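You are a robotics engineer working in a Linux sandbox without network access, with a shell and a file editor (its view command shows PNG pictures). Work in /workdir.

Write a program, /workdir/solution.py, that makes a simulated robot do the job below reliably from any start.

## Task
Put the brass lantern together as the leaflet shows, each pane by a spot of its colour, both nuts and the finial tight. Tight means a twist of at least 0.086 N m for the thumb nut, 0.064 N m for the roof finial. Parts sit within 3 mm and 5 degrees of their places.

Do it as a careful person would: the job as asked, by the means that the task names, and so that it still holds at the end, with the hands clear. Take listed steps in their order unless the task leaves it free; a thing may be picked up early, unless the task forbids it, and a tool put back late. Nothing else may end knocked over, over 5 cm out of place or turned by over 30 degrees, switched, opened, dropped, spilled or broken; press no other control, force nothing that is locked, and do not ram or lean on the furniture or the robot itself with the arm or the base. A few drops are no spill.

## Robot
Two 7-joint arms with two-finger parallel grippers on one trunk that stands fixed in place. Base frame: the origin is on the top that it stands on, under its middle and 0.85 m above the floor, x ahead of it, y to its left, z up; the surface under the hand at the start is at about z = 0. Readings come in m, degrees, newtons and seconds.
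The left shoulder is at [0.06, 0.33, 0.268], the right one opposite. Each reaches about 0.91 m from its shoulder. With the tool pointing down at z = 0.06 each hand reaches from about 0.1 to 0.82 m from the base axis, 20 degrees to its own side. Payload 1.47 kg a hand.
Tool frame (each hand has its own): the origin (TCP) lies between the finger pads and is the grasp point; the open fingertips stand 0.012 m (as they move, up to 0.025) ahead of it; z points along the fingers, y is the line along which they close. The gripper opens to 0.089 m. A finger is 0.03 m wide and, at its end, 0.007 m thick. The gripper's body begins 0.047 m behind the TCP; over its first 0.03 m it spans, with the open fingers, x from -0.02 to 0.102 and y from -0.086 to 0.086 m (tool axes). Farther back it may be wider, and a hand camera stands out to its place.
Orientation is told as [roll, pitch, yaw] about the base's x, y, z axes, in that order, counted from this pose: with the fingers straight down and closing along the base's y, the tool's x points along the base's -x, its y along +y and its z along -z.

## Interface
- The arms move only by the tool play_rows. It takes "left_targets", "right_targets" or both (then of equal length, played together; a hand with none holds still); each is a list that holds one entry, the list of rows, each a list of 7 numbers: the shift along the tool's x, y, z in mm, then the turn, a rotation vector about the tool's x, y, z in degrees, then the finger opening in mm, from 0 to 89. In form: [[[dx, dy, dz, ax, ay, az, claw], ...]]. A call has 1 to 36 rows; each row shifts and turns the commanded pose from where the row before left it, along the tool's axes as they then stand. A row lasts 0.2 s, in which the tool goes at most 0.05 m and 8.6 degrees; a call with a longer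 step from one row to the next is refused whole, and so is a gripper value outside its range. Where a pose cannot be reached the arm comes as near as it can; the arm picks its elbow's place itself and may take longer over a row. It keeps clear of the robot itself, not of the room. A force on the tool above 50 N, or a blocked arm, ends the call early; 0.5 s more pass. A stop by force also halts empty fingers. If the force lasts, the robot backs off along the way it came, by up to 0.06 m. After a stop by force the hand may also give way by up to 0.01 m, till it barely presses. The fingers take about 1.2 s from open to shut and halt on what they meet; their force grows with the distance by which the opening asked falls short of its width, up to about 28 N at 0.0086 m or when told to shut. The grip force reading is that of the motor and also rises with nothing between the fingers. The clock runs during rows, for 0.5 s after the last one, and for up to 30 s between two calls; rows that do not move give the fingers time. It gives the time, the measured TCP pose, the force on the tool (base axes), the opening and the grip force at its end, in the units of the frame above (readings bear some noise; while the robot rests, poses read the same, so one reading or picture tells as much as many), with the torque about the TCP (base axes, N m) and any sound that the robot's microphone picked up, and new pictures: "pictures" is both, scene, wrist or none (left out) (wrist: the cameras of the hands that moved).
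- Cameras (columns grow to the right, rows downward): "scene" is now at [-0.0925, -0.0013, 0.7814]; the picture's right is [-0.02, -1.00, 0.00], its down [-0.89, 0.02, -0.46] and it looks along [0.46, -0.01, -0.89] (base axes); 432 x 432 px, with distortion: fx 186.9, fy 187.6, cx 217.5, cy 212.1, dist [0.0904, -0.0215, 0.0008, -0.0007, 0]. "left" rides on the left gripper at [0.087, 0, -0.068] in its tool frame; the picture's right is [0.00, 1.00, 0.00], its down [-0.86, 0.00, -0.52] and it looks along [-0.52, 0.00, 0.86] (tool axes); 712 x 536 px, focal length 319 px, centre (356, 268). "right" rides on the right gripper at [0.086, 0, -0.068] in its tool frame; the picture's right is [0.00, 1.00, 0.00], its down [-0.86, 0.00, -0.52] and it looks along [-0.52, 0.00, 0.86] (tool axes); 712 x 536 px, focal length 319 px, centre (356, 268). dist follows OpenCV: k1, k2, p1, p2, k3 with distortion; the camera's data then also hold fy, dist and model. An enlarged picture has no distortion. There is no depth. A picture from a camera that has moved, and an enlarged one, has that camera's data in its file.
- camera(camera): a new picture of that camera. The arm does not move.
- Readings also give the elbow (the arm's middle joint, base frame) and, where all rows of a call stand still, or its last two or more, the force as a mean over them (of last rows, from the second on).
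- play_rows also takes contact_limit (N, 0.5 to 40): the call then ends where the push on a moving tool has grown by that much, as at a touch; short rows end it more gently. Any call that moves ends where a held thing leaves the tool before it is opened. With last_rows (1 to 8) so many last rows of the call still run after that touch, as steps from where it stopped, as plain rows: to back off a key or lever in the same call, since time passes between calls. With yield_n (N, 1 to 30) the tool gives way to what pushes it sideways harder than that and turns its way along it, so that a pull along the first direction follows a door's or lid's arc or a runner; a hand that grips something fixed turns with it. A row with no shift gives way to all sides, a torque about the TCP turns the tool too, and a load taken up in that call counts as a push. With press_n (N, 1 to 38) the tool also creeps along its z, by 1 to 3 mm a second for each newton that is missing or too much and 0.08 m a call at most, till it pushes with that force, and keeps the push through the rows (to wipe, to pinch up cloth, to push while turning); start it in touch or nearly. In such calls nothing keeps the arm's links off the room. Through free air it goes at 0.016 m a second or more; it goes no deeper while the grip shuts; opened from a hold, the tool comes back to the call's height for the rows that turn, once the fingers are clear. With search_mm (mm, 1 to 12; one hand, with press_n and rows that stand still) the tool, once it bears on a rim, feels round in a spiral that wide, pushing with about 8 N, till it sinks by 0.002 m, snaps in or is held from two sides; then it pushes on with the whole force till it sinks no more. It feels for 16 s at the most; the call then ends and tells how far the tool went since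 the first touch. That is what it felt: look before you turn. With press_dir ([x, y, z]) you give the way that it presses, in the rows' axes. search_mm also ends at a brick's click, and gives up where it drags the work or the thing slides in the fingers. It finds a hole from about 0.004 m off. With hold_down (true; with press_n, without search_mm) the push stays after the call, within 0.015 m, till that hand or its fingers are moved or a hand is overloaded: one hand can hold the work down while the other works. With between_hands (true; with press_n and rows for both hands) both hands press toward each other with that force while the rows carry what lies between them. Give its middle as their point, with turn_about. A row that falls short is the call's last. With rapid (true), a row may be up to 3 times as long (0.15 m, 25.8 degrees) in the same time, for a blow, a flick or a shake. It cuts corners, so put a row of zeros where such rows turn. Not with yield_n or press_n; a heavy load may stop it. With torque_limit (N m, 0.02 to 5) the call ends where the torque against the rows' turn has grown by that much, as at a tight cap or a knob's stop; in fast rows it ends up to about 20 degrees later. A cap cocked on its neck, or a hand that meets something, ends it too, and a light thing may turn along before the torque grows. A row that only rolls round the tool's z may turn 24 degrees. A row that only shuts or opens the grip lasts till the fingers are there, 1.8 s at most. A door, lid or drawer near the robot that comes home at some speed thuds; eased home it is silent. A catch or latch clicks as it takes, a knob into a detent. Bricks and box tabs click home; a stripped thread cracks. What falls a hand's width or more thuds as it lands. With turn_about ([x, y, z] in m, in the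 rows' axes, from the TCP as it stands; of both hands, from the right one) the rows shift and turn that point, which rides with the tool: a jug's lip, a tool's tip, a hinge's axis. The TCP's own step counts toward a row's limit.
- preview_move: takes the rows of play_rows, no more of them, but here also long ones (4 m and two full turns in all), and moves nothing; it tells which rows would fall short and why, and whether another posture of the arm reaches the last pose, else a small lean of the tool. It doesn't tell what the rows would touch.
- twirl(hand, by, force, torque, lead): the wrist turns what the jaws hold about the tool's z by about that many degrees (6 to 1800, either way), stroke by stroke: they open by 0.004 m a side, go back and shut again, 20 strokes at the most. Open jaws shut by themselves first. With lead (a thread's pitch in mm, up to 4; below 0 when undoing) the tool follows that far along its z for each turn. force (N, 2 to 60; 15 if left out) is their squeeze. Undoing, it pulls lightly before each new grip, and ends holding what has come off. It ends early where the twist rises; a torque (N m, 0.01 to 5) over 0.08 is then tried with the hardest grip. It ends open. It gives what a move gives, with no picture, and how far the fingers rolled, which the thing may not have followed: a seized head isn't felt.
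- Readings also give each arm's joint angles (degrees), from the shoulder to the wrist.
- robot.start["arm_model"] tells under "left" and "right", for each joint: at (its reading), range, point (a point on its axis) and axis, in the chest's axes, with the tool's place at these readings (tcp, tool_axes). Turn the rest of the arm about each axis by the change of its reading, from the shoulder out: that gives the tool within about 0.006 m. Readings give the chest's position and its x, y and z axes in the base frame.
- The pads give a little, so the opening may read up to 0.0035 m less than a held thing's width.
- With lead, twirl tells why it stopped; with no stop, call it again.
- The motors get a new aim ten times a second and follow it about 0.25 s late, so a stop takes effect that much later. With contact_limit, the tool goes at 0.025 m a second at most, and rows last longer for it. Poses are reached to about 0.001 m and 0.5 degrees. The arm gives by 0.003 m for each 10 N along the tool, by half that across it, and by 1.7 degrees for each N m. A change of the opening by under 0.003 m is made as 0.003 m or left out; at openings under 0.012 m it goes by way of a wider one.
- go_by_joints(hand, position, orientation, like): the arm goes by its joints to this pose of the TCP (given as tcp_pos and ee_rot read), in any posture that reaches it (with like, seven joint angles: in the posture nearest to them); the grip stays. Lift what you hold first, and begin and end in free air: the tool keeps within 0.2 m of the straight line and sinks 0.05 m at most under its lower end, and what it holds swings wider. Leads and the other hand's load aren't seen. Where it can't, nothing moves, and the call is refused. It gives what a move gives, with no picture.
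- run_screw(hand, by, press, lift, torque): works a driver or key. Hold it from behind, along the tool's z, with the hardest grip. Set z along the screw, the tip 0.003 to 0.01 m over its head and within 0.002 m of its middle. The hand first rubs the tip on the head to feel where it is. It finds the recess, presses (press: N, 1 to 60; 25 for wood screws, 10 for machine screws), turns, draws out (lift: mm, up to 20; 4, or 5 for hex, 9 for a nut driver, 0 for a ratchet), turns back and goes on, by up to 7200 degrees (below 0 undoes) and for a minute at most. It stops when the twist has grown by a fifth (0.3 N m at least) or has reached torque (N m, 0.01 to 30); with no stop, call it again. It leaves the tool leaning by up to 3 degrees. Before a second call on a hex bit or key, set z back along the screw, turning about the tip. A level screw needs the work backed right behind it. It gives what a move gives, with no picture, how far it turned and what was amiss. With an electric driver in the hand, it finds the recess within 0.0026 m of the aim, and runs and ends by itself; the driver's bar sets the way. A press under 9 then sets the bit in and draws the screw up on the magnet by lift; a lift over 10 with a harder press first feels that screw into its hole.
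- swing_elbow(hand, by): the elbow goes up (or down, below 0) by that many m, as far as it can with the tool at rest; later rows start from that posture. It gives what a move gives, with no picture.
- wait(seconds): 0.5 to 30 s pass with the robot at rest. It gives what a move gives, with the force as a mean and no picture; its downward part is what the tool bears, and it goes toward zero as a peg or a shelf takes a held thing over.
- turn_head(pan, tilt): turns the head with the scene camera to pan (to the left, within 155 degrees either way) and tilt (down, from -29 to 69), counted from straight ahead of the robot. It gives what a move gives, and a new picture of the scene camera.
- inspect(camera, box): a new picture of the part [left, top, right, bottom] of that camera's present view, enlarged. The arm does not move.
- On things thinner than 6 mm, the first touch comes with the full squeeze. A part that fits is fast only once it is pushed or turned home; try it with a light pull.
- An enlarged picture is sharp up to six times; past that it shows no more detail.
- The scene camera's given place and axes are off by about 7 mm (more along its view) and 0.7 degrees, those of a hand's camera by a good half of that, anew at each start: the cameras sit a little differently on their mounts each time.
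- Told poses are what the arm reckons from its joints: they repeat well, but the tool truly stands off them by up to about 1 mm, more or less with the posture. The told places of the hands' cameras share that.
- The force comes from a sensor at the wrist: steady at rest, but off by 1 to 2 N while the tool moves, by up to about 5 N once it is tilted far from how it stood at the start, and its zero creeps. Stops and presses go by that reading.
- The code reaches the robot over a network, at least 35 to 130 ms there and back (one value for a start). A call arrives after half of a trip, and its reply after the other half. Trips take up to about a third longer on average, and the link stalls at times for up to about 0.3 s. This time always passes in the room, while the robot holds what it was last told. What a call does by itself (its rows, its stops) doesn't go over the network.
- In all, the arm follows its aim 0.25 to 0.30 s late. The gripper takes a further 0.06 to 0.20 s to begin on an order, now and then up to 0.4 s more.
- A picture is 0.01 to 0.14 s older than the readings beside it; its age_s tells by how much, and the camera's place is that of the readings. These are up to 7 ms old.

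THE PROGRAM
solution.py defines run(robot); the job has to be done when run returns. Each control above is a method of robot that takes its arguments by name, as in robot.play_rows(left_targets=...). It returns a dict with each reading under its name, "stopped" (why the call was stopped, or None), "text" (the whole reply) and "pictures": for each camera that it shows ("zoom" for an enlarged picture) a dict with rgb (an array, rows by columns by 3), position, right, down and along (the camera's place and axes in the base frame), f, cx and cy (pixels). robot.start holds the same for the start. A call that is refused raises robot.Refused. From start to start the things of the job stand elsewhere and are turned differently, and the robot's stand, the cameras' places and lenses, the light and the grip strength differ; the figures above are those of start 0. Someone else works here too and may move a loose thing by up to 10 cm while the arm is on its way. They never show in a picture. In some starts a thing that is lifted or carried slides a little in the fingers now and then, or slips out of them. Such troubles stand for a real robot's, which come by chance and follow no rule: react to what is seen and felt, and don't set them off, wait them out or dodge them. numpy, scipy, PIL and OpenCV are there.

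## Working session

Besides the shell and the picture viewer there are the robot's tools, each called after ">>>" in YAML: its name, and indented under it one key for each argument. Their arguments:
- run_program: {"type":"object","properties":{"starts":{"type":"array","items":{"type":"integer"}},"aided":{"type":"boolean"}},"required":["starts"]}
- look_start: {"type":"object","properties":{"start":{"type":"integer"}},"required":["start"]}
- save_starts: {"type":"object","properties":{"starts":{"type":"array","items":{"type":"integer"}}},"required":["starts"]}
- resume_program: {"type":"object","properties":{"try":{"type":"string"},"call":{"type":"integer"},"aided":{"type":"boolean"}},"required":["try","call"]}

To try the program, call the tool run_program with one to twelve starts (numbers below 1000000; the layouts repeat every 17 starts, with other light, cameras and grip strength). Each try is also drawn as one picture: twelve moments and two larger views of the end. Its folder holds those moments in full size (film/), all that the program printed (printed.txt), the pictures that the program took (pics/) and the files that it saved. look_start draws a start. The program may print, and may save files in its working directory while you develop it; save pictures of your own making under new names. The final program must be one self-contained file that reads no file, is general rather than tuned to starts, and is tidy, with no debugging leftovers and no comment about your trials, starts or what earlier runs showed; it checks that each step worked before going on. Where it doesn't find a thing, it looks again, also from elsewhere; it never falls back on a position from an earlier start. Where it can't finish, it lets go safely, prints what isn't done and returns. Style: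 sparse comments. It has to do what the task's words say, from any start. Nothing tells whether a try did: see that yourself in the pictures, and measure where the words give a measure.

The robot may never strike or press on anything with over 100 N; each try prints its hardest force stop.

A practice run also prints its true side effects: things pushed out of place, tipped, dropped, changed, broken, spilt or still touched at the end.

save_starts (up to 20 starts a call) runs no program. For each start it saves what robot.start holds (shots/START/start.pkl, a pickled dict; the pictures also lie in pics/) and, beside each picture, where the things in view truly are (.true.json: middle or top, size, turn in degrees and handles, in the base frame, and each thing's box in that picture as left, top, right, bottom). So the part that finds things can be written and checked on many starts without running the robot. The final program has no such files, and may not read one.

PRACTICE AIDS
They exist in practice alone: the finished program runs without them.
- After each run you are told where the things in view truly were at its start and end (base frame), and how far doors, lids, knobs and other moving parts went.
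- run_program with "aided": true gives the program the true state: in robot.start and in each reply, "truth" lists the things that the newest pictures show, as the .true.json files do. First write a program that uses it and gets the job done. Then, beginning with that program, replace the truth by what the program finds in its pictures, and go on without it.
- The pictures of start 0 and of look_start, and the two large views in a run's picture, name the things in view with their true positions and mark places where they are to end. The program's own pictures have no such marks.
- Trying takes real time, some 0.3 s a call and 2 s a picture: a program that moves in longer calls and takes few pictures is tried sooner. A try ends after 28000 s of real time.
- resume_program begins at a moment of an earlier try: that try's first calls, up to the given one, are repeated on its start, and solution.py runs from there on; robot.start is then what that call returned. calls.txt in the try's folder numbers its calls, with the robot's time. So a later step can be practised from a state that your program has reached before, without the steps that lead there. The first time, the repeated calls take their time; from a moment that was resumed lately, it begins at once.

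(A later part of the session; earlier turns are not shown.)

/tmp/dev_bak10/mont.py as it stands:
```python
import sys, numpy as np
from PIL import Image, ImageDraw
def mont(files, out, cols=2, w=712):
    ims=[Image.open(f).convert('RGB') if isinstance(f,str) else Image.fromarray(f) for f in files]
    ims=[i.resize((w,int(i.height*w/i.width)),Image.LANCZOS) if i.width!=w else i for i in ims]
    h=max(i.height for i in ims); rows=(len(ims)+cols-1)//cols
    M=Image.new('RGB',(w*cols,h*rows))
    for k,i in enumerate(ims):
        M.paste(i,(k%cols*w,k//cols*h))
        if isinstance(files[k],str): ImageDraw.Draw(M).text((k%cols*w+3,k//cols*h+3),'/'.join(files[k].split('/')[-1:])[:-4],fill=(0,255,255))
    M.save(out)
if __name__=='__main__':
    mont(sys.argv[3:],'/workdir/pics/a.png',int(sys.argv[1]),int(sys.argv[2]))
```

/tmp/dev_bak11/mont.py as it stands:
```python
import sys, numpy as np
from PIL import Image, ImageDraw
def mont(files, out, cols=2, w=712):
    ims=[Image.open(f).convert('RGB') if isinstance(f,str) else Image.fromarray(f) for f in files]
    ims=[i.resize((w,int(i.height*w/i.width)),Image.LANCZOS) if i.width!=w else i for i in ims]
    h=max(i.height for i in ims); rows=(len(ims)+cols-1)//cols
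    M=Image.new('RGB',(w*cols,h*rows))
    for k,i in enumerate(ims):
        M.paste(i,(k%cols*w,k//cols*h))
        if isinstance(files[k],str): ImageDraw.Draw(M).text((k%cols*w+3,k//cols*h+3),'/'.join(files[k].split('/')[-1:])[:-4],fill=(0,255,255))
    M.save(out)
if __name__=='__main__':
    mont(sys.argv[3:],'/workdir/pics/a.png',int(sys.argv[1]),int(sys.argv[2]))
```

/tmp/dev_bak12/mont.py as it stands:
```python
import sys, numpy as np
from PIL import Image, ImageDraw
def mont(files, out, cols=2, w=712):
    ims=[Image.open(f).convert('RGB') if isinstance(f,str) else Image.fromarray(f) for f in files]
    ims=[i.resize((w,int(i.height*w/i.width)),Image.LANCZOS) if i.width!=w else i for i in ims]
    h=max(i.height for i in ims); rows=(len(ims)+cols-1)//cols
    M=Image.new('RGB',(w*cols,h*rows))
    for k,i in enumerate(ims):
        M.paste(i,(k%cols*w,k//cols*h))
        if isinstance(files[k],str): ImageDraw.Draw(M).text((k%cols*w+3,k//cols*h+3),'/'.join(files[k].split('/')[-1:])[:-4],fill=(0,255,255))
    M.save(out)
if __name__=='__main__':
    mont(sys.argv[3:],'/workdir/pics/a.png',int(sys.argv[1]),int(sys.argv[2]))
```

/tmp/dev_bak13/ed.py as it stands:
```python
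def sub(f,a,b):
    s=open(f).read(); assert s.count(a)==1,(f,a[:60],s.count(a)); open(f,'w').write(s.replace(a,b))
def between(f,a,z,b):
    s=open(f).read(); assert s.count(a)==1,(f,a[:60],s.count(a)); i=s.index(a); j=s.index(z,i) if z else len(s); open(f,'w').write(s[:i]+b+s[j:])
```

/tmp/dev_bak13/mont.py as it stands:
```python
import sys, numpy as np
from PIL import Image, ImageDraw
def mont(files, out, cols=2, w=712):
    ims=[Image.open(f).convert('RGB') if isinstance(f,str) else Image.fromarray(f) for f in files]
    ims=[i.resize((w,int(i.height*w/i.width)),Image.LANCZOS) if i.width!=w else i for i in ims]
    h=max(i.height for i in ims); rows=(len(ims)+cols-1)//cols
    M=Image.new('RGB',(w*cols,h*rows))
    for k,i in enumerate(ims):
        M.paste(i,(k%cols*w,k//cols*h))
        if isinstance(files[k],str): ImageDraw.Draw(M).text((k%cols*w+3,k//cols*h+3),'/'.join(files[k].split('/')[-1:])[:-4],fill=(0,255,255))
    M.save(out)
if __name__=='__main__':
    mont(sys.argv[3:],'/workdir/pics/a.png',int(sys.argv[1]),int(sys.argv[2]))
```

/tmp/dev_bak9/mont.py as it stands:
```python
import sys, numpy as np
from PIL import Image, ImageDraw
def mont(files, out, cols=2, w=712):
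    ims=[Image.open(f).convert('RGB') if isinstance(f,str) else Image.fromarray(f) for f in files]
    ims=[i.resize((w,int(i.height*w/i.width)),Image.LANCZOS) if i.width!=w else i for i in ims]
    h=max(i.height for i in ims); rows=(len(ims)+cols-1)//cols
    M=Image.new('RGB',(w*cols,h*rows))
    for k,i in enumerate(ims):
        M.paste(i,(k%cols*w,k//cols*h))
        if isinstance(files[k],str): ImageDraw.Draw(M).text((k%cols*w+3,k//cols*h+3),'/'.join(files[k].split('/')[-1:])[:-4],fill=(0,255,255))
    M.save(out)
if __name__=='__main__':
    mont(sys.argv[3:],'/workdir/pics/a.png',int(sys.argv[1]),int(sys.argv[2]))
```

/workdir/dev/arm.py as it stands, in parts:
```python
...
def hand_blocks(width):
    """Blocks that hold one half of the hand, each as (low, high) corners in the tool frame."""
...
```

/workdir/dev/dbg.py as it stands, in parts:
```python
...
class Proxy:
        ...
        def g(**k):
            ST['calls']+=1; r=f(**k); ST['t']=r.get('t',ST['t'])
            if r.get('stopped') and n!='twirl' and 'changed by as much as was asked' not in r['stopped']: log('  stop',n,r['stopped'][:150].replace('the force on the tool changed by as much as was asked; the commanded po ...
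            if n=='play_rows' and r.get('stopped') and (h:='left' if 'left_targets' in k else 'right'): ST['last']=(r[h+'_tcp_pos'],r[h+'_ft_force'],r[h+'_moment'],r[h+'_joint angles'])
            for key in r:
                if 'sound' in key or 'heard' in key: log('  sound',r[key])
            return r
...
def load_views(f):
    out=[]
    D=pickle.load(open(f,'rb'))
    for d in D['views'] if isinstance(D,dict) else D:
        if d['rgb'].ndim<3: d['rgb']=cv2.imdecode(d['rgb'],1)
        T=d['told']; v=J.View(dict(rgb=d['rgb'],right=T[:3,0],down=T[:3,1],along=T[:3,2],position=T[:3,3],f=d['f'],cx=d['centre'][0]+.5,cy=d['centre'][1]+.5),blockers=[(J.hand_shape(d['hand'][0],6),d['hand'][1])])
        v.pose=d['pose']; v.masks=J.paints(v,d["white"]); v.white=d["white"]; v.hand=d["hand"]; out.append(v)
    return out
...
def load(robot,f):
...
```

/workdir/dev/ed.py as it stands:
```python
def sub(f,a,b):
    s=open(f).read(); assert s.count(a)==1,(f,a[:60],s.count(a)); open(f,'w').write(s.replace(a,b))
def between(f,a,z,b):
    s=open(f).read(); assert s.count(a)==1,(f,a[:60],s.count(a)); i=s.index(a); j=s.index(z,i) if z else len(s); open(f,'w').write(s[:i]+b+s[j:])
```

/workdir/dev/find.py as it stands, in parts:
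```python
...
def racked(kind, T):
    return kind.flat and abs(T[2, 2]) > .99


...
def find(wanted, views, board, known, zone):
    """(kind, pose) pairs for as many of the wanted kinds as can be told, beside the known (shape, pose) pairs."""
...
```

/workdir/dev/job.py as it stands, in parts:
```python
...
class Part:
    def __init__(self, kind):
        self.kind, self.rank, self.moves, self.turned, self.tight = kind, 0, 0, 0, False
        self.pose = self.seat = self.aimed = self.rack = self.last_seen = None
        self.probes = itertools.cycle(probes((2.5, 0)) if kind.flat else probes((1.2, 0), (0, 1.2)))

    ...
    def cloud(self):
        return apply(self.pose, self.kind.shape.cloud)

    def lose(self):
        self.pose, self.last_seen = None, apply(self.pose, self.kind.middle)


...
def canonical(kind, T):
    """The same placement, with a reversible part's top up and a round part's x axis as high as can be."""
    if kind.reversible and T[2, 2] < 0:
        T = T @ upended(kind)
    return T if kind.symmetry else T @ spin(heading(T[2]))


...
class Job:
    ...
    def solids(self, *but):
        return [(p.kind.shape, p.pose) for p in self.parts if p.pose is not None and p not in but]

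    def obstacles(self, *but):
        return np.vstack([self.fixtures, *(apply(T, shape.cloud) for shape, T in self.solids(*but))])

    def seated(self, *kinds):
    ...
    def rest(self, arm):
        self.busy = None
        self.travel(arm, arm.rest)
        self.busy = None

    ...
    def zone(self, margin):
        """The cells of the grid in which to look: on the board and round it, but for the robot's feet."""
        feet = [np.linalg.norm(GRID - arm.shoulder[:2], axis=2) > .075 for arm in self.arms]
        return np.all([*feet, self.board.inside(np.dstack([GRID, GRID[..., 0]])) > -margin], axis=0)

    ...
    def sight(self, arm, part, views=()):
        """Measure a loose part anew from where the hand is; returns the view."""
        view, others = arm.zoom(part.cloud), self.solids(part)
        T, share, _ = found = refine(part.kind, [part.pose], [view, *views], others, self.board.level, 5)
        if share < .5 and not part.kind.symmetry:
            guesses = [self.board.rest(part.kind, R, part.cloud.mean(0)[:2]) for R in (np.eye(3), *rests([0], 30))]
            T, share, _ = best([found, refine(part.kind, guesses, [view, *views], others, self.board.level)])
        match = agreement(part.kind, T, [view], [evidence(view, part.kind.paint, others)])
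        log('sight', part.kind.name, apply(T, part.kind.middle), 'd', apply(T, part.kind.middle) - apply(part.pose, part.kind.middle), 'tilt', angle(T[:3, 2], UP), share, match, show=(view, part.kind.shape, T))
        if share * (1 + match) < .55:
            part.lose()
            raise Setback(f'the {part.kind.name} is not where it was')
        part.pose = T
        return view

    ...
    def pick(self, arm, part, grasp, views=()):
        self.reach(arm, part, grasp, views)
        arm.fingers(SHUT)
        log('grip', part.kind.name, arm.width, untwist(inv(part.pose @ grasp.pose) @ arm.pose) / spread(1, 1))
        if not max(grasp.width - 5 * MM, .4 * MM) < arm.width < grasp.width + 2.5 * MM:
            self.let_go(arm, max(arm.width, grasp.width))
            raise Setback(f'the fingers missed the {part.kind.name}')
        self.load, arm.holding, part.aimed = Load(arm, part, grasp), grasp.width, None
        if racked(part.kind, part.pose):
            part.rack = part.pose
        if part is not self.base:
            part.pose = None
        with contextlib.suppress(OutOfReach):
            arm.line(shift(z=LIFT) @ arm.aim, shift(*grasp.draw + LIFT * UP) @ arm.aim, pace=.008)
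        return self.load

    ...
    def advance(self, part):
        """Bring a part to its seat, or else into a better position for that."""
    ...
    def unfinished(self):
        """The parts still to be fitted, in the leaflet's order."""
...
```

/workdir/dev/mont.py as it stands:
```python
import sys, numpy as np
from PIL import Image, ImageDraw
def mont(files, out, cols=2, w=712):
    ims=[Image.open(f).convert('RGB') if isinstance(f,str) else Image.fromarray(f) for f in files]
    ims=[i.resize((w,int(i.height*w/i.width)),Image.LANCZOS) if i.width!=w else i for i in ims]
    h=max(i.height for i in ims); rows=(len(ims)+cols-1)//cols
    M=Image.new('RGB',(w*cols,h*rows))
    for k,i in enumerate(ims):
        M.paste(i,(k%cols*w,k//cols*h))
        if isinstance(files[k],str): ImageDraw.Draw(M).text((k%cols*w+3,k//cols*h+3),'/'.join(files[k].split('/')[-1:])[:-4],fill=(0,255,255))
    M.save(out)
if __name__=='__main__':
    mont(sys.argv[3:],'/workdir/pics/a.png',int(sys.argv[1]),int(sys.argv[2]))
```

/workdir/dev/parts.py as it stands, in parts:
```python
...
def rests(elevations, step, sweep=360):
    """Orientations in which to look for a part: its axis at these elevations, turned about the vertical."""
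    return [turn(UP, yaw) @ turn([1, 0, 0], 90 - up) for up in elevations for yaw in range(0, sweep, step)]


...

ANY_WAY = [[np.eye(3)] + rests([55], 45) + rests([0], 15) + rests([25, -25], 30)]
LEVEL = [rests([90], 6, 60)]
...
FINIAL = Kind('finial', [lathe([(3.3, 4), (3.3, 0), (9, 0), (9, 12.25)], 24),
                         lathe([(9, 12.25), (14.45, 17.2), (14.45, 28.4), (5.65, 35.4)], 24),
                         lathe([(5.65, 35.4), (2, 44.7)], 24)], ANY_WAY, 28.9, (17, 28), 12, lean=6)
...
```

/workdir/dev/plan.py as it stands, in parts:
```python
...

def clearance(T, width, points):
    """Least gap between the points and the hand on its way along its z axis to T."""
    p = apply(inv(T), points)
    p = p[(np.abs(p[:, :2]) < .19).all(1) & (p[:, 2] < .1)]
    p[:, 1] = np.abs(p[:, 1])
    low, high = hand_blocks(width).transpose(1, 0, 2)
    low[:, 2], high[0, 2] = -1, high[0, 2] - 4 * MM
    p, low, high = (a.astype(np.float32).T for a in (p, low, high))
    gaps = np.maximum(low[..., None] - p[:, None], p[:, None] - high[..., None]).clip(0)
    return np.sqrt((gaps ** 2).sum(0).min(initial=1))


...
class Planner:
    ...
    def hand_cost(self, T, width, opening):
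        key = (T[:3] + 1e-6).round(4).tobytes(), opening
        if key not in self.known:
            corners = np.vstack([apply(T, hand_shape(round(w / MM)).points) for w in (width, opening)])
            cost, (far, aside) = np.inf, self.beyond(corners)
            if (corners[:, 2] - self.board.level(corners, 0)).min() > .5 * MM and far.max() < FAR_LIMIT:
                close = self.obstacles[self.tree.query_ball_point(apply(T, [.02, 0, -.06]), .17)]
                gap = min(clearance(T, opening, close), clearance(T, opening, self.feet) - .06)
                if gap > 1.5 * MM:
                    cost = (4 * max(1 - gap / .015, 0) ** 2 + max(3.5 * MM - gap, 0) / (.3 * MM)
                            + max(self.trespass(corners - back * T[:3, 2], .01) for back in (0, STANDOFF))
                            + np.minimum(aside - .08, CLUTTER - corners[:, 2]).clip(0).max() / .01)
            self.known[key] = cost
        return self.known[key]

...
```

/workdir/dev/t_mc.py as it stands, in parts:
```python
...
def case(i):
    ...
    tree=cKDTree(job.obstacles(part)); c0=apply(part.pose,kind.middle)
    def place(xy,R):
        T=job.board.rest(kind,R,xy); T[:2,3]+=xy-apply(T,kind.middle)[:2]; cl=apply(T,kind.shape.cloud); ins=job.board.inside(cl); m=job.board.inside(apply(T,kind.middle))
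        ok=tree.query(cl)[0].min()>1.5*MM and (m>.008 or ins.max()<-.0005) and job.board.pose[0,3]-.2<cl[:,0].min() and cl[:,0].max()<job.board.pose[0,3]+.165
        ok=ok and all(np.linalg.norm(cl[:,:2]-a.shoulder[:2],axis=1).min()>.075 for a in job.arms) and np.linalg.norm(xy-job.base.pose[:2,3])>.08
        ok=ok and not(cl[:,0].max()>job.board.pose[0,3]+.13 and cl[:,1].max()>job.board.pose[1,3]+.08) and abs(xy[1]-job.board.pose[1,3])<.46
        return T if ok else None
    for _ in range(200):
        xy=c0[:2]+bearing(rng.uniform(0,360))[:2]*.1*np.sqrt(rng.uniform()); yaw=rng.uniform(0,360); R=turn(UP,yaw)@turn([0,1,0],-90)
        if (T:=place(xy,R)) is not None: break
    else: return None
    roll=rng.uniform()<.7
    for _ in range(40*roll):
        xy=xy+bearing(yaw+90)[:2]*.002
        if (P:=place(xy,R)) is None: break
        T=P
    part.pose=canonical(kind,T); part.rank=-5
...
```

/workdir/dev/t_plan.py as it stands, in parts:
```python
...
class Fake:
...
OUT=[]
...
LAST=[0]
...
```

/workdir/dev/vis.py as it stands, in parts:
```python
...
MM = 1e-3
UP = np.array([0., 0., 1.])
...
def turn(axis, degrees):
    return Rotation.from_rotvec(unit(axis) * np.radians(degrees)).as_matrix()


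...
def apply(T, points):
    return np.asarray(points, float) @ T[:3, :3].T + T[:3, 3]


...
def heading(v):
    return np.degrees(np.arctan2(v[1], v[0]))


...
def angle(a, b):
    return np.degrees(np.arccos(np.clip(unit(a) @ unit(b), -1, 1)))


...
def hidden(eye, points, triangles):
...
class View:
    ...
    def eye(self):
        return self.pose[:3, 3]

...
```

```bash
cd /workdir/dev; python - <<'E'
from ed import *
sub('parts.py',"rests([0], 15) + rests([25, -25], 30)]","rests([0], 15) + rests([25, -20, -38], 30)]")
sub('job.py',"guesses = [self.board.rest(part.kind, R, part.cloud.mean(0)[:2]) for R in (np.eye(3), *rests([0], 30))]",
 "ways = [np.eye(3), *rests([0, -38], 30)]\n            guesses = [self.board.rest(part.kind, R, part.cloud.mean(0)[:2]) for R in ways]")
sub('t_mc.py',"R=turn(UP,yaw)@turn([0,1,0],-90)","R=turn(UP,yaw)@turn([0,1,0],-float(os.environ.get('TILT',90)))")
E
cat > t_135b.py <<'E'
import sys; sys.argv=sys.argv[:1]
from t_plan import *
R='/workdir/runs/058_start135/'
job=load(Fake(),R+'state1177.pkl'); part=job.unfinished()[0]
vs=load_views(R+'views1177.pkl')
t=time.time()
for k,T in find([FINIAL],vs,job.board,job.solids(part),job.zone(.18)): print(apply(T,k.middle),angle(T[:3,2],UP),heading(T[:3,2]),time.time()-t)
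part.pose=canonical(FINIAL,job.board.rest(FINIAL,turn(UP,-44+180)@turn([0,1,0],-128),(.3834,-.4755))); print(heading(part.pose[:3,2]))
for _ in range(5):
    if part.seat is None: job.advance(part)
print(' '.join(OUT))
E
python t_135b.py; (K=FINIAL TILT=127.4 timeout 400 python t_mc.py 0 24 > /tmp/a.txt &  K=NUT TILT=130 timeout 400 python t_mc.py 100 24 > /tmp/b.txt; wait); cat /tmp/a.txt /tmp/b.txt | cut -c1-170
```

```text
[ 0.3842 -0.4753  0.0148] 128.37025108314612 -44.576387649500596 1.9018325805664062
-44.000000000136
MOVE(finial r None z-0.85->202,59 lie $31) MOVE(finial l 30 z-0.87->221,70 up $5)
0 L14 finial [ 136. -424.   15.] ax-174 in-39 25s MOVE(finial r None z-0.88->325,-369 lie $26) 
1 L8 finial [ 229. -238.   27.] ax162 in56 15s FAIL NOTDONE
2 L14 finial [ 213. -442.   27.] ax57 in9 19s MOVE(finial r None z-0.78->213,30 lie $16) 
3 L13 finial [ 239. -416.   27.] ax30 in33 13s MOVE(finial r None z-0.79->212,41 lie $14) 
4 L12 finial [ 266. -433.   27.] ax-25 in19 14s MOVE(finial r None z-0.99->341,-425 lie $19) 
5 L11 finial [ 147. -301.   15.] ax-77 in-26 2s FAIL NOTDONE
6 L7 finial [ 351. -322.   27.] ax63 in22 11s MOVE(finial r None z-0.73->199,144 lie $18) 
7 L16 finial [ 148. -494.   15.] ax-99 in-62 15s MOVE(finial r None z-0.92->209,59 lie $19) 
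8 L12 finial [ 266. -398.   27.] ax104 in54 13s MOVE(finial r None z-0.86->341,-415 lie $18) 
9 L7 finial [ 180. -373.   15.] ax130 in-28 16s MOVE(finial r None z-0.88->330,-272 lie $30) 
10 L13 finial [ 199. -335.   27.] ax-126 in26 15s MOVE(finial r None z-0.73->212,41 lie $21) 
11 L2 finial [ 155. -197.   15.] ax104 in-17 9s MOVE(finial r None z-0.79->204,140 lie $24) 
12 L10 finial [ 183. -262.   27.] ax-115 in9 15s MOVE(finial r None z-0.79->205,147 lie $23) 
13 L15 finial [ 181. -249.   27.] ax-86 in9 17s MOVE(finial r None z-0.79->334,-258 lie $20) 
14 L2 finial [144. -86.  15.] ax170 in-29 13s MOVE(finial l None z-0.98->204,170 lie $18) 
15 L15 finial [ 157. -201.   15.] ax79 in-16 12s MOVE(finial r None z-0.87->334,-258 lie $22) 
16 L9 finial [ 182. -338.   27.] ax-55 in9 15s MOVE(finial r None z-0.78->205,149 lie $19) 
17 L12 finial [ 137. -377.   15.] ax-174 in-35 2s FAIL NOTDONE
18 L15 finial [ 139. -228.   15.] ax-150 in-33 20s MOVE(finial r None z-0.88->323,-261 lie $26) 
19 L10 finial [ 231. -237.   27.] ax-158 in57 17s MOVE(finial r None z-0.88->345,-250 lie $23) 
20 L15 finial [ 127. -247.   15.] ax8 in-45 16s MOVE(finial r None z-0.73->323,-271 lie $20) 
21 L5 finial [ 181. -260.   27.] ax-86 in8 15s MOVE(finial r None z-0.73->204,140 lie $20) 
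22 L13 finial [ 249. -441.   27.] ax55 in9 14s MOVE(finial r None z-0.79->354,-380 lie $18) 
23 L0 finial [ 156. -264.   15.] ax56 in-16 11s MOVE(finial r None z-0.79->201,138 lie $24) 
100 L13 nut [ 396. -151.   22.] ax171 in15 23s MOVE(nut l None z-0.94->212,54 lie $30) 
101 L5 nut [ 439. -209.   10.] ax-74 in-27 14s MOVE(nut r None z-0.84->212,145 lie $29) 
102 L7 nut [ 400. -174.   22.] ax67 in9 16s MOVE(nut r None z-0.89->207,149 lie $22) 
103 L9 nut [ 316. -141.   22.] ax130 in95 14s MOVE(nut l None z-0.84->335,352 lie $19) 
104 L11 nut [ 364. -145.   22.] ax-45 in50 17s MOVE(nut r None z-0.84->212,155 lie $19) 
105 L4 nut [ 355. -115.   22.] ax-37 in59 15s MOVE(nut r None z-0.84->210,174 lie $19) 
106 L9 nut [ 343. -174.   22.] ax-13 in67 12s MOVE(nut r None z-0.98->332,-304 lie $19) 
107 L1 nut [ 298. -321.   22.] ax-3 in101 17s MOVE(nut r None z-0.93->205,52 lie $20) 
108 L0 nut [426.  49.  10.] ax-94 in-12 3s FAIL NOTDONE
109 L9 nut [ 287. -295.   22.] ax-61 in56 13s MOVE(nut r None z-0.91->213,153 lie $15) 
110 L10 nut [ 355. -214.   22.] ax1 in57 23s MOVE(nut l None z-0.97->236,164 lie $23) 
111 L8 nut [391. -33.  22.] ax169 in21 14s MOVE(nut l None z-0.90->222,182 lie $36) 
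112 L3 nut [299. -87.  22.] ax-86 in113 10s MOVE(nut r None z-0.93->333,-244 lie $20) 
113 L4 nut [393. -31.  22.] ax-15 in20 11s MOVE(nut r None z-0.93->333,-292 lie $27) 
114 L2 nut [ 371. -209.   22.] ax39 in41 15s MOVE(nut r None z-0.84->212,144 lie $20) 
115 L10 nut [ 403. -161.   22.] ax116 in9 10s MOVE(nut r None z-0.89->213,152 lie $19) 
116 L4 nut [ 443. -198.   10.] ax3 in-29 12s MOVE(nut r None z-0.90->333,-266 lie $33) 
117 L2 nut [ 368. -176.   22.] ax5 in44 13s MOVE(nut l None z-0.97->234,157 lie $23) 
118 L6 nut [ 387. -195.   22.] ax-154 in25 12s MOVE(nut r None z-0.84->213,173 lie $18) 
119 L7 nut [ 400. -159.   22.] ax92 in9 12s MOVE(nut r None z-0.89->207,149 lie $21) 
120 L5 nut [403.  21.  22.] ax28 in9 13s MOVE(nut l None z-0.97->234,157 lie $30) 
121 L4 nut [ 430. -209.   10.] ax34 in-17 15s MOVE(nut l None z-0.97->233,157 lie $33) 
122 L14 nut [ 367. -215.   22.] ax116 in45 16s MOVE(nut l None z-0.77->218,68 lie $20) 
123 L0 nut [437. -81.  10.] ax-80 in-22 9s MOVE(nut r None z-0.97->333,-303 lie $35) 
```

```bash
cd /workdir/runs/058_start146; grep -n "" log.txt | sed -n '/CHAOS drop green/,$p' | cut -c1-200 | head -90; ls state* | tail -14 | tr '\n' ' '; ls views* | tr '\n' ' '
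```

```text
108:406/844 CHAOS drop green pane 0.03899 
109:408 setback: the part slipped out of the fingers 
110:432/888 search [('green pane', ([0.205, -0.123, 0.058], 13, -90)) ('blue pane', None)] 
111:449/939 around blue pane [0.1970 -0.1199 0.0585] [0.1939 -0.1202 0.0584] 
112:S449
113:451/955 sight blue pane [0.2758 -0.1959 0.0585] d [-0.0012 0.0004 0.0000] tilt 0.1229 0.7003 0.8849 #44
114:453/960 sight blue pane [0.2757 -0.1959 0.0584] d [-0.0001 0.0000 -0.0000] tilt 0.05027 0.6322 0.8683 #45
115:453/960 plan seat blue pane left 89.87 105.7 cost 6.999 tilt 0.0001146 
116:457/967 sight blue pane [0.2757 -0.1959 0.0585] d [0.0000 0.0000 0.0000] tilt 0.08 0.5775 0.8659 #46
117:460/972 grip blue pane 0.0043 [-0.5 -0.1 -0.5 0.2 -0.2 -0.1] 
118:466/981 marks [0.1594 -0.6152 -0.6257] 0.3919 
119:466/981 hold blue pane [-0.7 -0.0 0.8 -0.0 0.6 0.0] 1 0.0043 #47
120:468/983 lantern crown [0.2918 0.0049 0.1034] d [-1.2 0.4 -0.2 -0.0 0.1 -0.3] 0.6484 #48
121:470/992 lowered [-0.1455 -0.1647 -0.3198] 0.3213 [-0.1 0.5 1.2] 
122:S472
123:475/1000 sight blue pane [0.1929 -0.1205 0.0584] d [-0.0010 -0.0002 -0.0001] tilt 2.221 0.5943 0.5883 #49
124:477/1003 sight blue pane [0.1932 -0.1205 0.0584] d [0.0003 -0.0000 -0.0000] tilt 2.131 0.512 0.6709 #50
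125:477 setback: there is no way to take the blue pane ([0.237, -0.0109, 0.1361], [-0.4, -1.1, 1.2], [0.21, -0.08, 0.01], [63.7, -8.2, -1.1, 142.1, -0.4, 46.6, -11.3])
126:499/1047 search [('blue pane', None)] 
127:507/1065 around blue pane [0.1932 -0.1205 0.0584] None 
128:S507
129:509/1076 sight green pane [0.2370 -0.1955 0.0585] d [-0.0006 -0.0002 -0.0000] tilt 0.2289 0.6438 0.9185 #51
130:511/1080 sight green pane [0.2372 -0.1954 0.0585] d [0.0002 0.0000 0.0000] tilt 0.1365 0.6207 0.8418 #52
131:511/1080 plan seat green pane right -90.08 -134.5 cost 8.634 tilt 10 
132:515/1086 sight green pane [0.2368 -0.1954 0.0585] d [-0.0003 0.0000 0.0000] tilt 0.2227 0.5715 0.766 #53
133:518/1092 grip green pane 0.0043 [-0.6 0.2 0.6 0.1 -0.1 0.2] 
134:524/1100 marks [2.015 3.681 3.837] 0.9497 
135:524/1100 hold green pane [0.0 0.0 3.4 0.0 1.9 -0.0] 1 0.0043 #54
136:526/1101 lantern crown [0.2924 0.0056 0.1038] d [0.9 0.1 0.4 0.0 -0.0 -0.1] 0.6395 #55
137:528/1110 lowered [0.2420 0.3046 -0.1666] 0.1124 [0.0000 -0.2000 0.9000] 
138:S530
139:534/1120 sight red pane [0.1975 -0.1957 0.0587] d [0.0003 -0.0002 0.0001] tilt 0.2364 0.6304 0.8969 #56
140:536/1124 sight red pane [0.1975 -0.1956 0.0587] d [-0.0000 0.0001 -0.0000] tilt 0.09952 0.645 0.8654 #57
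141:536/1124 plan seat red pane right -90.11 -14.65 cost 9.854 tilt 16 
142:540/1131 sight red pane [0.1971 -0.1955 0.0586] d [-0.0004 0.0000 -0.0001] tilt 0.3037 0.6196 0.4782 #58
143:543/1137 grip red pane 0.0043 [-1.0 0.1 0.2 -0.3 -0.0 -0.2] 
144:549/1144 marks [3.432 7.502] 18.82 
145:549/1144 hold red pane [0.8 0.0 4.7 0.0 3.7 -0.0] 1 0.0043 #59
146:551/1146 lantern crown [0.2911 0.0058 0.1035] d [-0.7 1.1 -0.3 0.1 -0.0 0.0] 0.6246 #60
147:553/1155 lowered [0.2582 0.6645 -0.3016] 0.1989 [0.2 0.2 1.1] 
148:S555
149:558/1163 sight green pane [0.2064 -0.1232 0.0578] d [0.0019 -0.0005 -0.0000] tilt 12.28 0.7231 0.9569 #61
150:560/1167 sight green pane [0.2064 -0.1233 0.0578] d [-0.0001 -0.0001 -0.0001] tilt 12.42 0.5196 0.6194 #62
151:560/1167 plan seat green pane left 89.87 45.4 cost 8.524 tilt 0.0001146 
152:575/1196 sight green pane [0.2058 -0.1235 0.0577] d [-0.0006 -0.0002 -0.0001] tilt 12.29 0.5347 0.7128 #63
153:578/1206 grip green pane 0.0097 [0.1 0.6 -0.6 -0.2 -0.1 0.0] 
154:580 setback: the fingers missed the green pane 
155:603/1248 search [('blue pane', None)] 
156:609/1269 around blue pane [0.1932 -0.1205 0.0584] None 
157:S609
158:609 setback: the blue pane is nowhere to be seen 
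159:637/1320 search [('blue pane', None)] 
160:645/1341 around blue pane [0.1932 -0.1205 0.0584] [0.1948 -0.1212 0.0586] 
161:S645
162:647/1354 sight blue pane [0.1941 -0.1219 0.0586] d [-0.0007 -0.0007 -0.0000] tilt 3.833 0.5593 0.6036 #64
163:649/1357 sight blue pane [0.1944 -0.1210 0.0586] d [0.0003 0.0009 0.0000] tilt 3.016 0.5111 0.6001 #65
164:649 setback: there is no way to take the blue pane ([0.2981, 0.0637, 0.1434], [0.3, 0.0, 0.6], [0.03, 0.0, 0.01], [61.2, 3.0, 4.8, 130.2, -27.2, 46.8, -80.4])
165:677/1419 search [('blue pane', None)] 
166:683/1442 around blue pane [0.1944 -0.1210 0.0586] [0.1947 -0.1213 0.0596] 
167:S683
168:685/1454 sight green pane [0.2055 -0.1233 0.0580] d [-0.0003 0.0002 0.0003] tilt 11.17 0.7019 0.633 #66
169:687/1457 sight green pane [0.2053 -0.1234 0.0578] d [-0.0002 -0.0001 -0.0001] tilt 11.19 0.7051 0.8464 #67
170:687/1457 plan seat green pane right -92.31 -134.6 cost 18.8 tilt 10 
171:691/1463 sight green pane [0.2052 -0.1234 0.0578] d [-0.0001 0.0001 -0.0001] tilt 11.18 0.6787 0.6843 #68
172:694/1473 grip green pane 0.0097 [-0.7 -0.8 0.3 0.4 -0.0 -0.3] 
173:696 setback: the fingers missed the green pane 
174:726/1524 search [] 
175:S726
176:730/1533 sight blue pane [0.1937 -0.1201 0.0596] d [-0.0010 0.0012 -0.0000] tilt 4.95 0.4205 0.5244 #69
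177:732/1536 sight blue pane [0.1938 -0.1200 0.0596] d [0.0001 0.0001 0.0000] tilt 4.211 0.4665 0.5731 #70
178:732 setback: there is no way to take the blue pane ([0.2981, 0.0637, 0.1434], [0.3, 0.0, 0.6], [0.03, 0.0, 0.01], [61.2, 3.0, 4.8, 130.2, -27.2, 46.8, -80.4])
179:760/1592 search [('blue pane', None)] 
180:766/1616 around blue pane [0.1938 -0.1200 0.0596] None 
181:S766
182:768/1628 sight green pane [0.2050 -0.1229 0.0581] d [-0.0001 0.0005 0.0003] tilt 10.41 0.7146 0.9546 #71
183:770/1631 sight green pane [0.2044 -0.1231 0.0576] d [-0.0006 -0.0002 -0.0005] tilt 10.43 0.4799 0.368 #72
184:770/1631 plan seat green pane left 84.5 -134.7 cost 12.56 tilt 25 
185:785/1656 sight green pane [0.2043 -0.1231 0.0579] d [-0.0001 -0.0000 0.0003] tilt 10.88 0.5001 0.9396 #73
186:788/1666 grip green pane 0.0097 [-0.6 0.5 -0.6 -0.1 0.1 -0.5] 
187:790 setback: the fingers missed the green pane 
188:814/1706 search [('blue pane', None)] 
189:822/1725 around blue pane [0.1938 -0.1200 0.0596] None 
190:S822
191:824/1734 sight green pane [0.2050 -0.1233 0.0581] d [0.0006 -0.0002 0.0002] tilt 10.29 0.726 0.9533 #74
192:826/1737 sight green pane [0.2046 -0.1233 0.0578] d [-0.0003 0.0000 -0.0003] tilt 10.37 0.4929 0.3642 #75
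193:826/1737 plan seat green pane left 89.63 45.4 cost 15.36 tilt 0.0001146 
194:841/1762 sight green pane [0.2039 -0.1234 0.0567] d [-0.0007 -0.0000 -0.0011] tilt 10.55 0.4828 0.8195 #76
195:844/1772 grip green pane 0.0097 [0.1 0.7 0.3 -0.4 0.0 -0.1] 
196:846 setback: the fingers missed the green pane 
197:870/1813 search [('blue pane', None)] 
state0507.pkl state0530.pkl state0555.pkl state0609.pkl state0645.pkl state0683.pkl state0726.pkl state0766.pkl state0822.pkl state0876.pkl state0916.pkl state0955.pkl state1008.pkl state1056.pkl views0061.pkl views0171.pkl views0432.pkl views0449.pkl views0499.pkl views0507.pkl views0603.pkl views0609.pkl views0637.pkl views0645.pkl views0677.pkl views0683.pkl views0726.pkl views0760.pkl views0766.pkl views0814.pkl views0822.pkl views0870.pkl views0876.pkl views0908.pkl views0916.pkl views0949.pkl views0955.pkl views1000.pkl views1008.pkl views1050.pkl views1056.pkl 
```

```bash
cd /workdir/runs/058_start146; python ../../dev/mont.py 4 400 o049.jpg o050.jpg o051.jpg o052.jpg o053.jpg o054.jpg o055.jpg o056.jpg
```

```text
(no output)
```

View /workdir/pics/a.png

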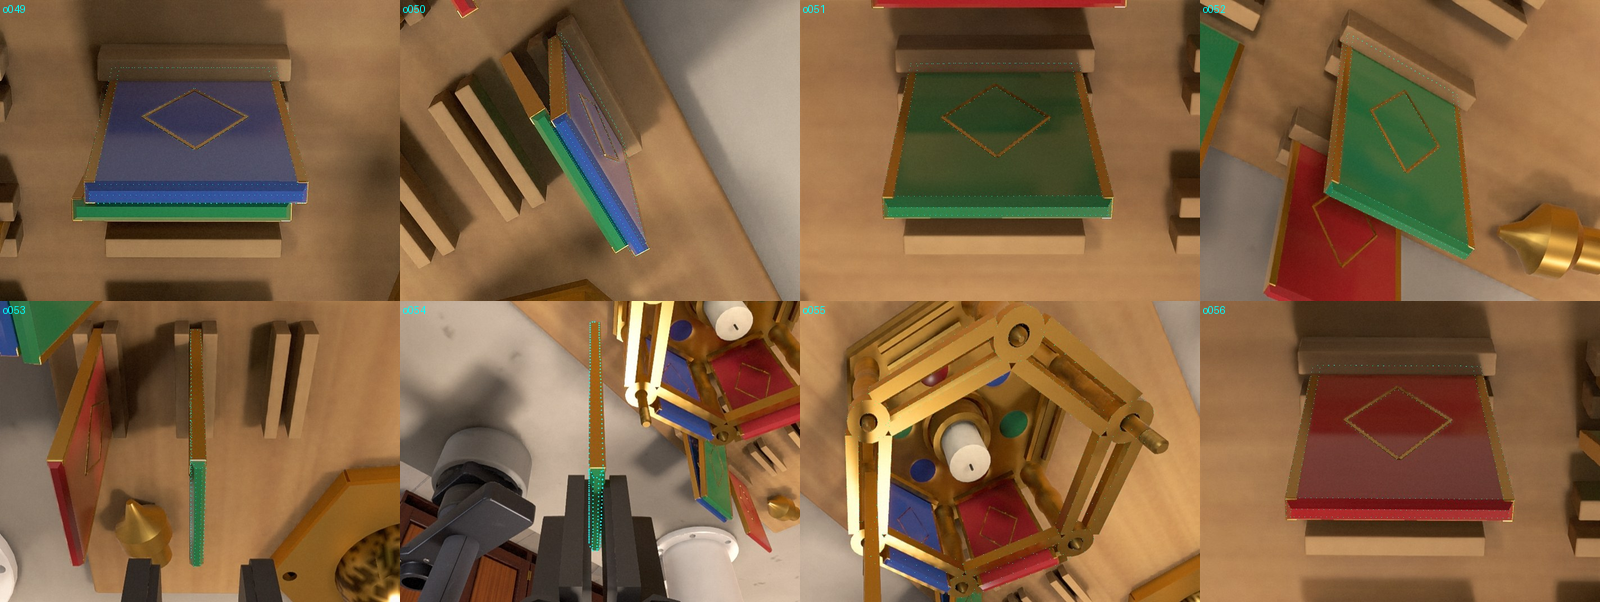

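```bash
cd /workdir/dev; cat > t_146.py <<'E'
import sys; sys.argv=sys.argv[:1]
from t_plan import *
R='/workdir/runs/058_start146/'
for n in (449,645,683,726):
    job=load(Fake(),R+'state%04d.pkl'%n); OUT.clear(); t=time.process_time()
    part=next(p for p in job.unfinished() if p.kind.name=='green pane' and p.pose is not None and not racked(p.kind,p.pose))
    print([(p.kind.name,p.pose is not None) for p in job.unfinished() if p.kind.flat])
    try:
        job.advance(part); g=LAST[0]
        print(g.width,g.draw,g.pose[:3,3]*1e3)
    except Setback as e: OUT.append(str(e))
    print(n,'%.0fs'%(time.process_time()-t),' '.join(OUT))
E
python t_146.py; sed -n '/^def hand_blocks/,/^class Arm/p' arm.py
```

```text
[('blue pane', True), ('blue pane', True), ('green pane', True), ('red pane', True), ('green pane', True)]
0.004 [-0. -0.  0.] [  0.       0.     106.4297]
449 2s green pane:l$12
[('blue pane', True), ('green pane', True)]
0.004 [-0.  0.  0.] [  0.       0.     106.4297]
645 1s green pane:l$16
[('green pane', True), ('blue pane', True)]
0.004 [-0.  0.  0.] [  0.       0.     106.4297]
683 1s green pane:l$16
[('blue pane', True), ('green pane', True)]
0.004 [-0. -0.  0.] [  0.       0.     106.4297]
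726 1s green pane:l$17
def hand_blocks(width):
    """Blocks that hold one half of the hand, each as (low, high) corners in the tool frame."""
    y, z = width / 2, fingertip(width)
    return np.array([[(-PAD, y, z - .04), (PAD, y + .0065, z)],
                     [(-.009, y, z - .04), (.009, y + .0135, z - .009)],
                     [(-.012, y - .002, z - .06), (.012, y + .022, z - .036)],
                     [(-.012, y - .002, z - .07), (.012, y + .036, z - .048)],
                     [(-.015, 0, z - .1), (.015, .056 + .34 * width, z - .06)],
                     [(-.028, 0, -.08), (.028, .05, -.047)],
                     [(-.039, 0, -.2), (.039, .05, -.07)],
                     [(-.06, 0, -.13), (0, .02, -.086)],
                     [(0, 0, -.11), (.11, .022, -.06)]])


def strain(joints):
    """Cost of a posture with the elbow folded tight or swung aside, or with the wrist near the end of its roll."""
    return joints[2] ** 2 + joints[4] ** 2 / 2 + 300 * max(joints[3] - 2.96, 0) + 3 * max(abs(joints[6]) - 2.5, 0)


@functools.cache
def hand_shape(width_mm, blocks=9):
    halves = hand_blocks(width_mm * MM)[:blocks].transpose(0, 2, 1) / MM
    return Shape(*(box(x, ys, z) for x, y, z in halves for ys in (y, -y[::-1])))


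class Arm:
```

```bash
cd /workdir/dev; ls states | head -30 | tr '\n' ' '; (timeout 550 python t_plan.py 0 1 2 3 4 5 6 7 8 > /tmp/p0a.txt & timeout 550 python t_plan.py 9 10 11 12 13 14 15 16 > /tmp/p0b.txt; wait); cat /tmp/p0a.txt /tmp/p0b.txt | cut -c1-330; cat t_pane3.py; cat t_pane2.py
```

```text
state0000.pkl state0001.pkl state0002.pkl state0003.pkl state0004.pkl state0005.pkl state0006.pkl state0007.pkl state0008.pkl state0009.pkl state0010.pkl state0011.pkl state0012.pkl state0013.pkl state0014.pkl state0015.pkl state0016.pkl 0 163s column:l/16$4 column:l/25$4 column:l/16$4 column:l/25$5 column:l/25$6 column:l/25$6 blue pane:r/10$7 green pane:l/10$8 red pane:l/25$11 MOVE(nut r None z-0.94->209,143 lie $31) MOVE(nut r 15 z-0.97->343,-280 up $8) MOVE(nut r None z-0.96->209,143 lie $14) MOVE(nut l 15 z-0.97->362,-150 up $8) MOVE(finial r 30 z-0.81->353,
1 90s BASE(r 283,-91) candle:l/16$8 column:r/10$3 column:r/10$3 column:r/16$5 blue pane:r/16$11 green pane:l/10$9 green pane:l/25$15 blue pane:l/16$11 red pane:r/33$22 MOVE(nut r 10 z-1.00->219,169 up $15) MOVE(nut r 20 z-0.96->338,-364 up $14) 
2 173s candle:l/10$3 column:l/16$4 column:l/25$4 column:l/16$4 column:l/25$5 column:l/25$6 column:l/25$6 blue pane:r/10$7 green pane:l/10$8 red pane:l/16$10 MOVE(nut l None z-0.82->234,157 lie $22) MOVE(nut r 15 z-0.97->223,191 up $8) MOVE(nut l 10 z-0.97->362,-169 up $13) MOVE(finial r None z-0.82->242,162 lie $28) MOVE(finial 
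9 158s MOVE(nut l None z-0.95->345,352 lie $22) BASE(l 293,9) MOVE(cup r 20 z-0.94->363,-121 up $19) candle:r/10$3 column:r/10$3 column:r/16$5 column:l/16$5 column:l/25$5 column:l/25$6 column:l/25$6 blue pane:l/10$7 green pane:l/10$8 red pane:l/16$9 MOVE(nut l 15 z-0.97->335,339 up $9) MOVE(nut l 10 z-0.99->363,-141 up $8) MOVE(
10 171s MOVE(nut l 10 z-0.98->344,338 up $17) BASE(l 293,10) candle:r/10$3 column:r/10$3 column:r/16$5 column:l/16$5 column:l/25$5 column:l/25$6 column:l/25$6 green pane:l/10$8 red pane:l/16$9 MOVE(nut r None z-0.97->213,142 lie $23) MOVE(nut r 15 z-0.97->225,178 up $8) MOVE(finial r 30 z-0.85->355,-302 up $13) 
from dbg import *
from job import *
K={k.name:k for k in KIT}
os.chdir('/workdir/pics')
for n in (37,41,45,49):
    f=f'../runs/019_start0/o{n:03d}.pkl'; D=pickle.load(open(f,'rb')); view=load_views(f)[0]; kind=K[D['what'][1]]
    mine=min((b for b in D['before'] if b[0]==kind.name),key=lambda b:apart(b[1],D['T'])[0])
    others=[(K[b[0]].shape,b[1]) for b in D['before'] if b is not mine]
    T=mine[1]; T=frame(turn(UP,heading(T[:3,0])),np.r_[apply(T,kind.middle)[:2],BOARD_TOP])
    T,share=refine(kind,[T],[view],others,None,5)
    T = pane_ends(kind, T, view, spread((8, .01, .01), .01), foot=False)
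    log('sight',kind.name,T[:3,3],apply(T,[0,0,.093]),heading(T[:3,0]),share,show=(view,kind.shape,T))
for n in (38,42,46):
    f=f'../runs/019_start0/o{n:03d}.pkl'; D=pickle.load(open(f,'rb')); view=load_views(f)[0]; kind=K[D['what'][1]]
    hand=view.blockers[0][1]; T0=hand@inv(top_grasps(kind)[0].pose); held=inv(hand)@T0
    T, prior = pane_ends(kind, T0, view, spread((3, .01, 3), (.01, 3, .01))), spread((.01, 1, .01), (.4, .01, .4))
    T, share = fit(kind.shape, T, [view], prior, 3 * MM, pivot=inv(held) @ shift(z=.015))
    log('hold',kind.name,untwist(inv(hand) @ T @ inv(held)) / spread(1, 1),share,show=(view,kind.shape,T))
from dbg import *
from job import *
import glob
class Fake:
    Refused=Exception; start=None
for run,sh in (('017_start0',0),('017_start6',0),('013_start1',None),('013_start3',.05)):
    job=load(Fake(),sorted(glob.glob(f'../runs/{run}/state*.pkl'))[0]); views=load_views(glob.glob(f'../runs/{run}/views*.pkl')[0])
    zone = job.board.inside(np.dstack([GRID, GRID[..., 0]])) > -.02
    known=[(p.kind.shape,p.pose) for p in job.parts if p.pose is not None and p.kind not in PANES.values()]
    find.log.clear()
    r=find([*PANES.values()]*2,views,job.board,known,zone)
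    print(run)
    for k,T in r: print('  ',k.name,T[:3,3],apply(T,[0,0,.093]),round(heading(T[:3,0])%180,1))
    print([(round(l[2],2),round(l[3],2)) for l in find.log])
```

```bash
cd /workdir/dev; python - <<'E'
from ed import *
sub('plan.py','''def clearance(T, width, points):
    """Least gap between the points and the hand on its way along its z axis to T."""''','''def clearance(T, width, opening, points):
    """Least gap between the points and the hand, as it comes along its z axis to T and shuts to this width."""''')
sub('plan.py','''    low, high = hand_blocks(width).transpose(1, 0, 2)
    low[:, 2], high[0, 2] = -1, high[0, 2] - 4 * MM''','''    low, high = hand_blocks(opening).transpose(1, 0, 2)
    low[:, 2], low[0, 1], high[0, 2] = -1, width / 2, high[0, 2] - 4 * MM''')
sub('plan.py',"min(clearance(T, opening, close), clearance(T, opening, self.feet) - .06)","min(clearance(T, width, opening, close), clearance(T, width, opening, self.feet) - .06)")
E
grep -n "clearance" *.py | grep -v "^t_"; (timeout 200 python t_plan.py 1 > /tmp/p1a.txt & timeout 200 python t_146.py > /tmp/p1b.txt; wait); cat /tmp/p1a.txt /tmp/p1b.txt | cut -c1-330
```

```text
plan.py:127:def clearance(T, width, opening, points):
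plan.py:168:                gap = min(clearance(T, width, opening, close), clearance(T, width, opening, self.feet) - .06)
1 94s BASE(r 283,-91) candle:l/16$8 column:r/10$4 column:r/10$4 column:r/16$5 blue pane:r/16$11 green pane:l/10$9 green pane:l/25$15 blue pane:l/16$11 red pane:r/33$22 MOVE(nut r 10 z-1.00->219,169 up $15) MOVE(nut r 20 z-0.96->338,-364 up $14) 
[('blue pane', True), ('blue pane', True), ('green pane', True), ('red pane', True), ('green pane', True)]
0.044 [-0. -0.  0.] [ 0.     20.4156 76.4781]
449 6s MOVE(green pane l None z-1.00->277,-121 up $5)
[('blue pane', True), ('green pane', True)]
0.044 [-0.  0.  0.] [ 0.     20.4156 76.4781]
645 8s MOVE(green pane l None z-1.00->276,-196 up $5)
[('green pane', True), ('blue pane', True)]
0.044 [-0.  0.  0.] [ 0.     20.4156 76.4781]
683 7s MOVE(green pane l None z-1.00->276,-196 up $5)
[('blue pane', True), ('green pane', True)]
0.044 [-0. -0.  0.] [ 0.     20.4156 76.4781]
726 6s MOVE(green pane l None z-1.00->276,-196 up $5)
```

```bash
cd /workdir/dev; python - <<'E'
from ed import *
sub('job.py','''        self.pose = self.seat = self.aimed = self.rack = self.last_seen = None
''','''        self.pose = self.seat = self.aimed = self.rack = self.last_seen = self.trace = None
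''')
sub('job.py','''        self.pose, self.last_seen = None, apply(self.pose, self.kind.middle)
''','''        """Give up the pose, but keep its trace as an obstacle: the part may only be hidden."""
        self.pose, self.last_seen, self.trace = None, apply(self.pose, self.kind.middle), self.cloud
''')
sub('job.py','''        return np.vstack([self.fixtures, *(apply(T, shape.cloud) for shape, T in self.solids(*but))])
''','''        traces = [p.trace for p in self.parts if p.pose is None and p.trace is not None]
        return np.vstack([self.fixtures, *traces, *(apply(T, shape.cloud) for shape, T in self.solids(*but))])
''')
sub('job.py','''            part.pose = None
        with contextlib''','''            part.pose = part.trace = None
        with contextlib''')
E
cat res.sh; sed -n '/^def load(/,/return job/p' dbg.py | head -3; cat chaos.sh; grep -n "^4[0-9][0-9]\b" ../runs/058_start146/calls.txt | sed -n '1,12p' | cut -c1-120; ls ../runs/058_start146/state*
```

```text
#!/bin/bash
# res.sh TRY CALL [python line]: writes a solution.py that resumes from a saved state
cat > /workdir/solution.py <<EOT
import sys; sys.path.insert(0,'/workdir/dev')
from dbg import *
def run(robot):
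    job=load(Proxy(robot),'/workdir/runs/$1/state%04d.pkl'%$2)
    try:
        ${3:-pass}
        job.assemble()
    except Exception: print(traceback.format_exc()[-500:])
EOT
def load(robot,f):
    d=pickle.load(open(f,'rb')); ST.update(d['ST']); now=robot.start; robot.start=d['start']; job=J.Job(robot); job.__dict__.update(d["job"])
    for p,x in zip(job.parts,d['parts']):
#!/bin/bash
cat > /workdir/solution.py <<EOT
import sys; sys.path.insert(0,'/workdir/dev')
from dbg import *
def run(robot):
    rng=np.random.default_rng(start_no()); J.PATIENCE=14
    for name in rng.choice(['column','column','column','pane','pane','pane','nut','finial','candle','cup','roof','crown'],${1:-3},replace=False):
        todo=CHAOS.setdefault(name,[]); todo+=[0]*rng.integers(dict(column=4,pane=4,nut=3,finial=2).get(name,1))+[(rng.uniform(.03,.11),*rng.normal(size=2)*.006)]
    try: J.run(Proxy(robot))
    except Exception: print(traceback.format_exc()[-700:])
EOT
400:400 835.5 s inspect
401:401 837.1 s play_rows
402:402 839.8 s play_rows
403:403 841.3 s play_rows
404:404 842.5 s play_rows
405:405 843.4 s play_rows
406:406 844.2 s play_rows
407:407 845.9 s play_rows
408:408 847.3 s play_rows
409:409 848.8 s play_rows
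410:410 849.8 s play_rows
411:411 852.1 s go_by_joints
../runs/058_start146/state0061.pkl
../runs/058_start146/state0082.pkl
../runs/058_start146/state0099.pkl
../runs/058_start146/state0127.pkl
../runs/058_start146/state0171.pkl
../runs/058_start146/state0192.pkl
../runs/058_start146/state0213.pkl
../runs/058_start146/state0234.pkl
../runs/058_start146/state0261.pkl
../runs/058_start146/state0281.pkl
../runs/058_start146/state0306.pkl
../runs/058_start146/state0329.pkl
../runs/058_start146/state0359.pkl
../runs/058_start146/state0382.pkl
../runs/058_start146/state0449.pkl
../runs/058_start146/state0472.pkl
../runs/058_start146/state0507.pkl
../runs/058_start146/state0530.pkl
../runs/058_start146/state0555.pkl
../runs/058_start146/state0609.pkl
../runs/058_start146/state0645.pkl
../runs/058_start146/state0683.pkl
../runs/058_start146/state0726.pkl
../runs/058_start146/state0766.pkl
../runs/058_start146/state0822.pkl
../runs/058_start146/state0876.pkl
../runs/058_start146/state0916.pkl
../runs/058_start146/state0955.pkl
../runs/058_start146/state1008.pkl
../runs/058_start146/state1056.pkl
```

```bash
cd /workdir/dev; bash res.sh 058_start146 472
```

```text
(no output)
```

>>> resume_program:
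  try: "058_start146"
  call: 472

```text
start 146: the program ran to its end; ended at 2428 s after 454 calls; force stops 0; side effects: none; picture: runs/059_start146/film.png
truly, at the start (base frame, m): lantern base middle [0.233, 0.006, 0.075], turned -14.0 degrees; candle cup middle [0.212, 0.14, 0.024], turned -90.0 degrees; short candle middle [0.212, 0.2, 0.037], turned -90.0 degrees; lantern column middle [0.207, 0.345, 0.05], turned -90.0 degrees; lantern column middle [0.207, 0.3, 0.05], turned -90.0 degrees; lantern column middle [0.207, 0.255, 0.05], turned -90.0 degrees; lantern column middle [0.257, 0.345, 0.05], turned -90.0 degrees; lantern column middle [0.257, 0.3, 0.05], turned -90.0 degrees; lantern column middle [0.257, 0.255, 0.05], turned -90.0 degrees; slotted crown middle [0.332, 0.19, 0.024], turned -90.0 degrees; red pane middle [0.198, -0.195, 0.059], turned -90.0 degrees; green pane middle [0.238, -0.12, 0.059], turned -90.0 degrees; blue pane middle [0.278, -0.195, 0.059], turned -90.0 degrees; red pane middle [0.278, -0.12, 0.059], turned -90.0 degrees; green pane middle [0.238, -0.195, 0.059], turned -90.0 degrees; blue pane middle [0.198, -0.12, 0.059], turned -90.0 degrees
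truly, at the end (base frame, m): lantern base middle [0.292, 0.006, 0.075], turned -14.0 degrees; lantern column middle [0.228, 0.023, 0.065], turned -171.0 degrees; lantern column middle [0.274, 0.069, 0.065], turned 171.0 degrees; lantern column middle [0.338, 0.053, 0.065], turned 144.0 degrees; lantern column middle [0.245, -0.042, 0.065], turned 22.0 degrees; slotted crown middle [0.292, 0.006, 0.107], turned -75.0 degrees; green pane middle [0.251, 0.047, 0.075], turned -135.0 degrees; blue pane middle [0.236, -0.009, 0.075], turned -75.0 degrees; lantern roof middle [0.292, 0.006, 0.148], turned -15.0 degrees; thumb nut middle [0.228, 0.022, 0.138], turned -84.0 degrees; thumb nut middle [0.356, -0.011, 0.138], turned -82.0 degrees; roof finial middle [0.292, 0.006, 0.198], turned 100.0 degrees; lantern board middle [0.292, 0.015, 0.013], turned -90.0 degrees; olive pitter plunger middle [0.55, -0.04, 0.173], slid to -0.0 (shut 0.0, open 0.044); quern stone middle [0.6, 0.208, 0.165], turned to 0.0 degrees (shut 0.0, open 360.0)
truly, parts that move: olive pitter plunger slides from 0 (shut) to 44 (open) mm: -0 at the start, -0 to -0 on the way, -0 at the end; quern stone turns from 0 (shut) to 360 (open) degrees: 0 at the start, 0 to 0 on the way, 0 at the end
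477 setback: there is no way to take the blue pane
597 setback: the part slipped out of the fingers
697 setback: the part slipped out of the fingers
```

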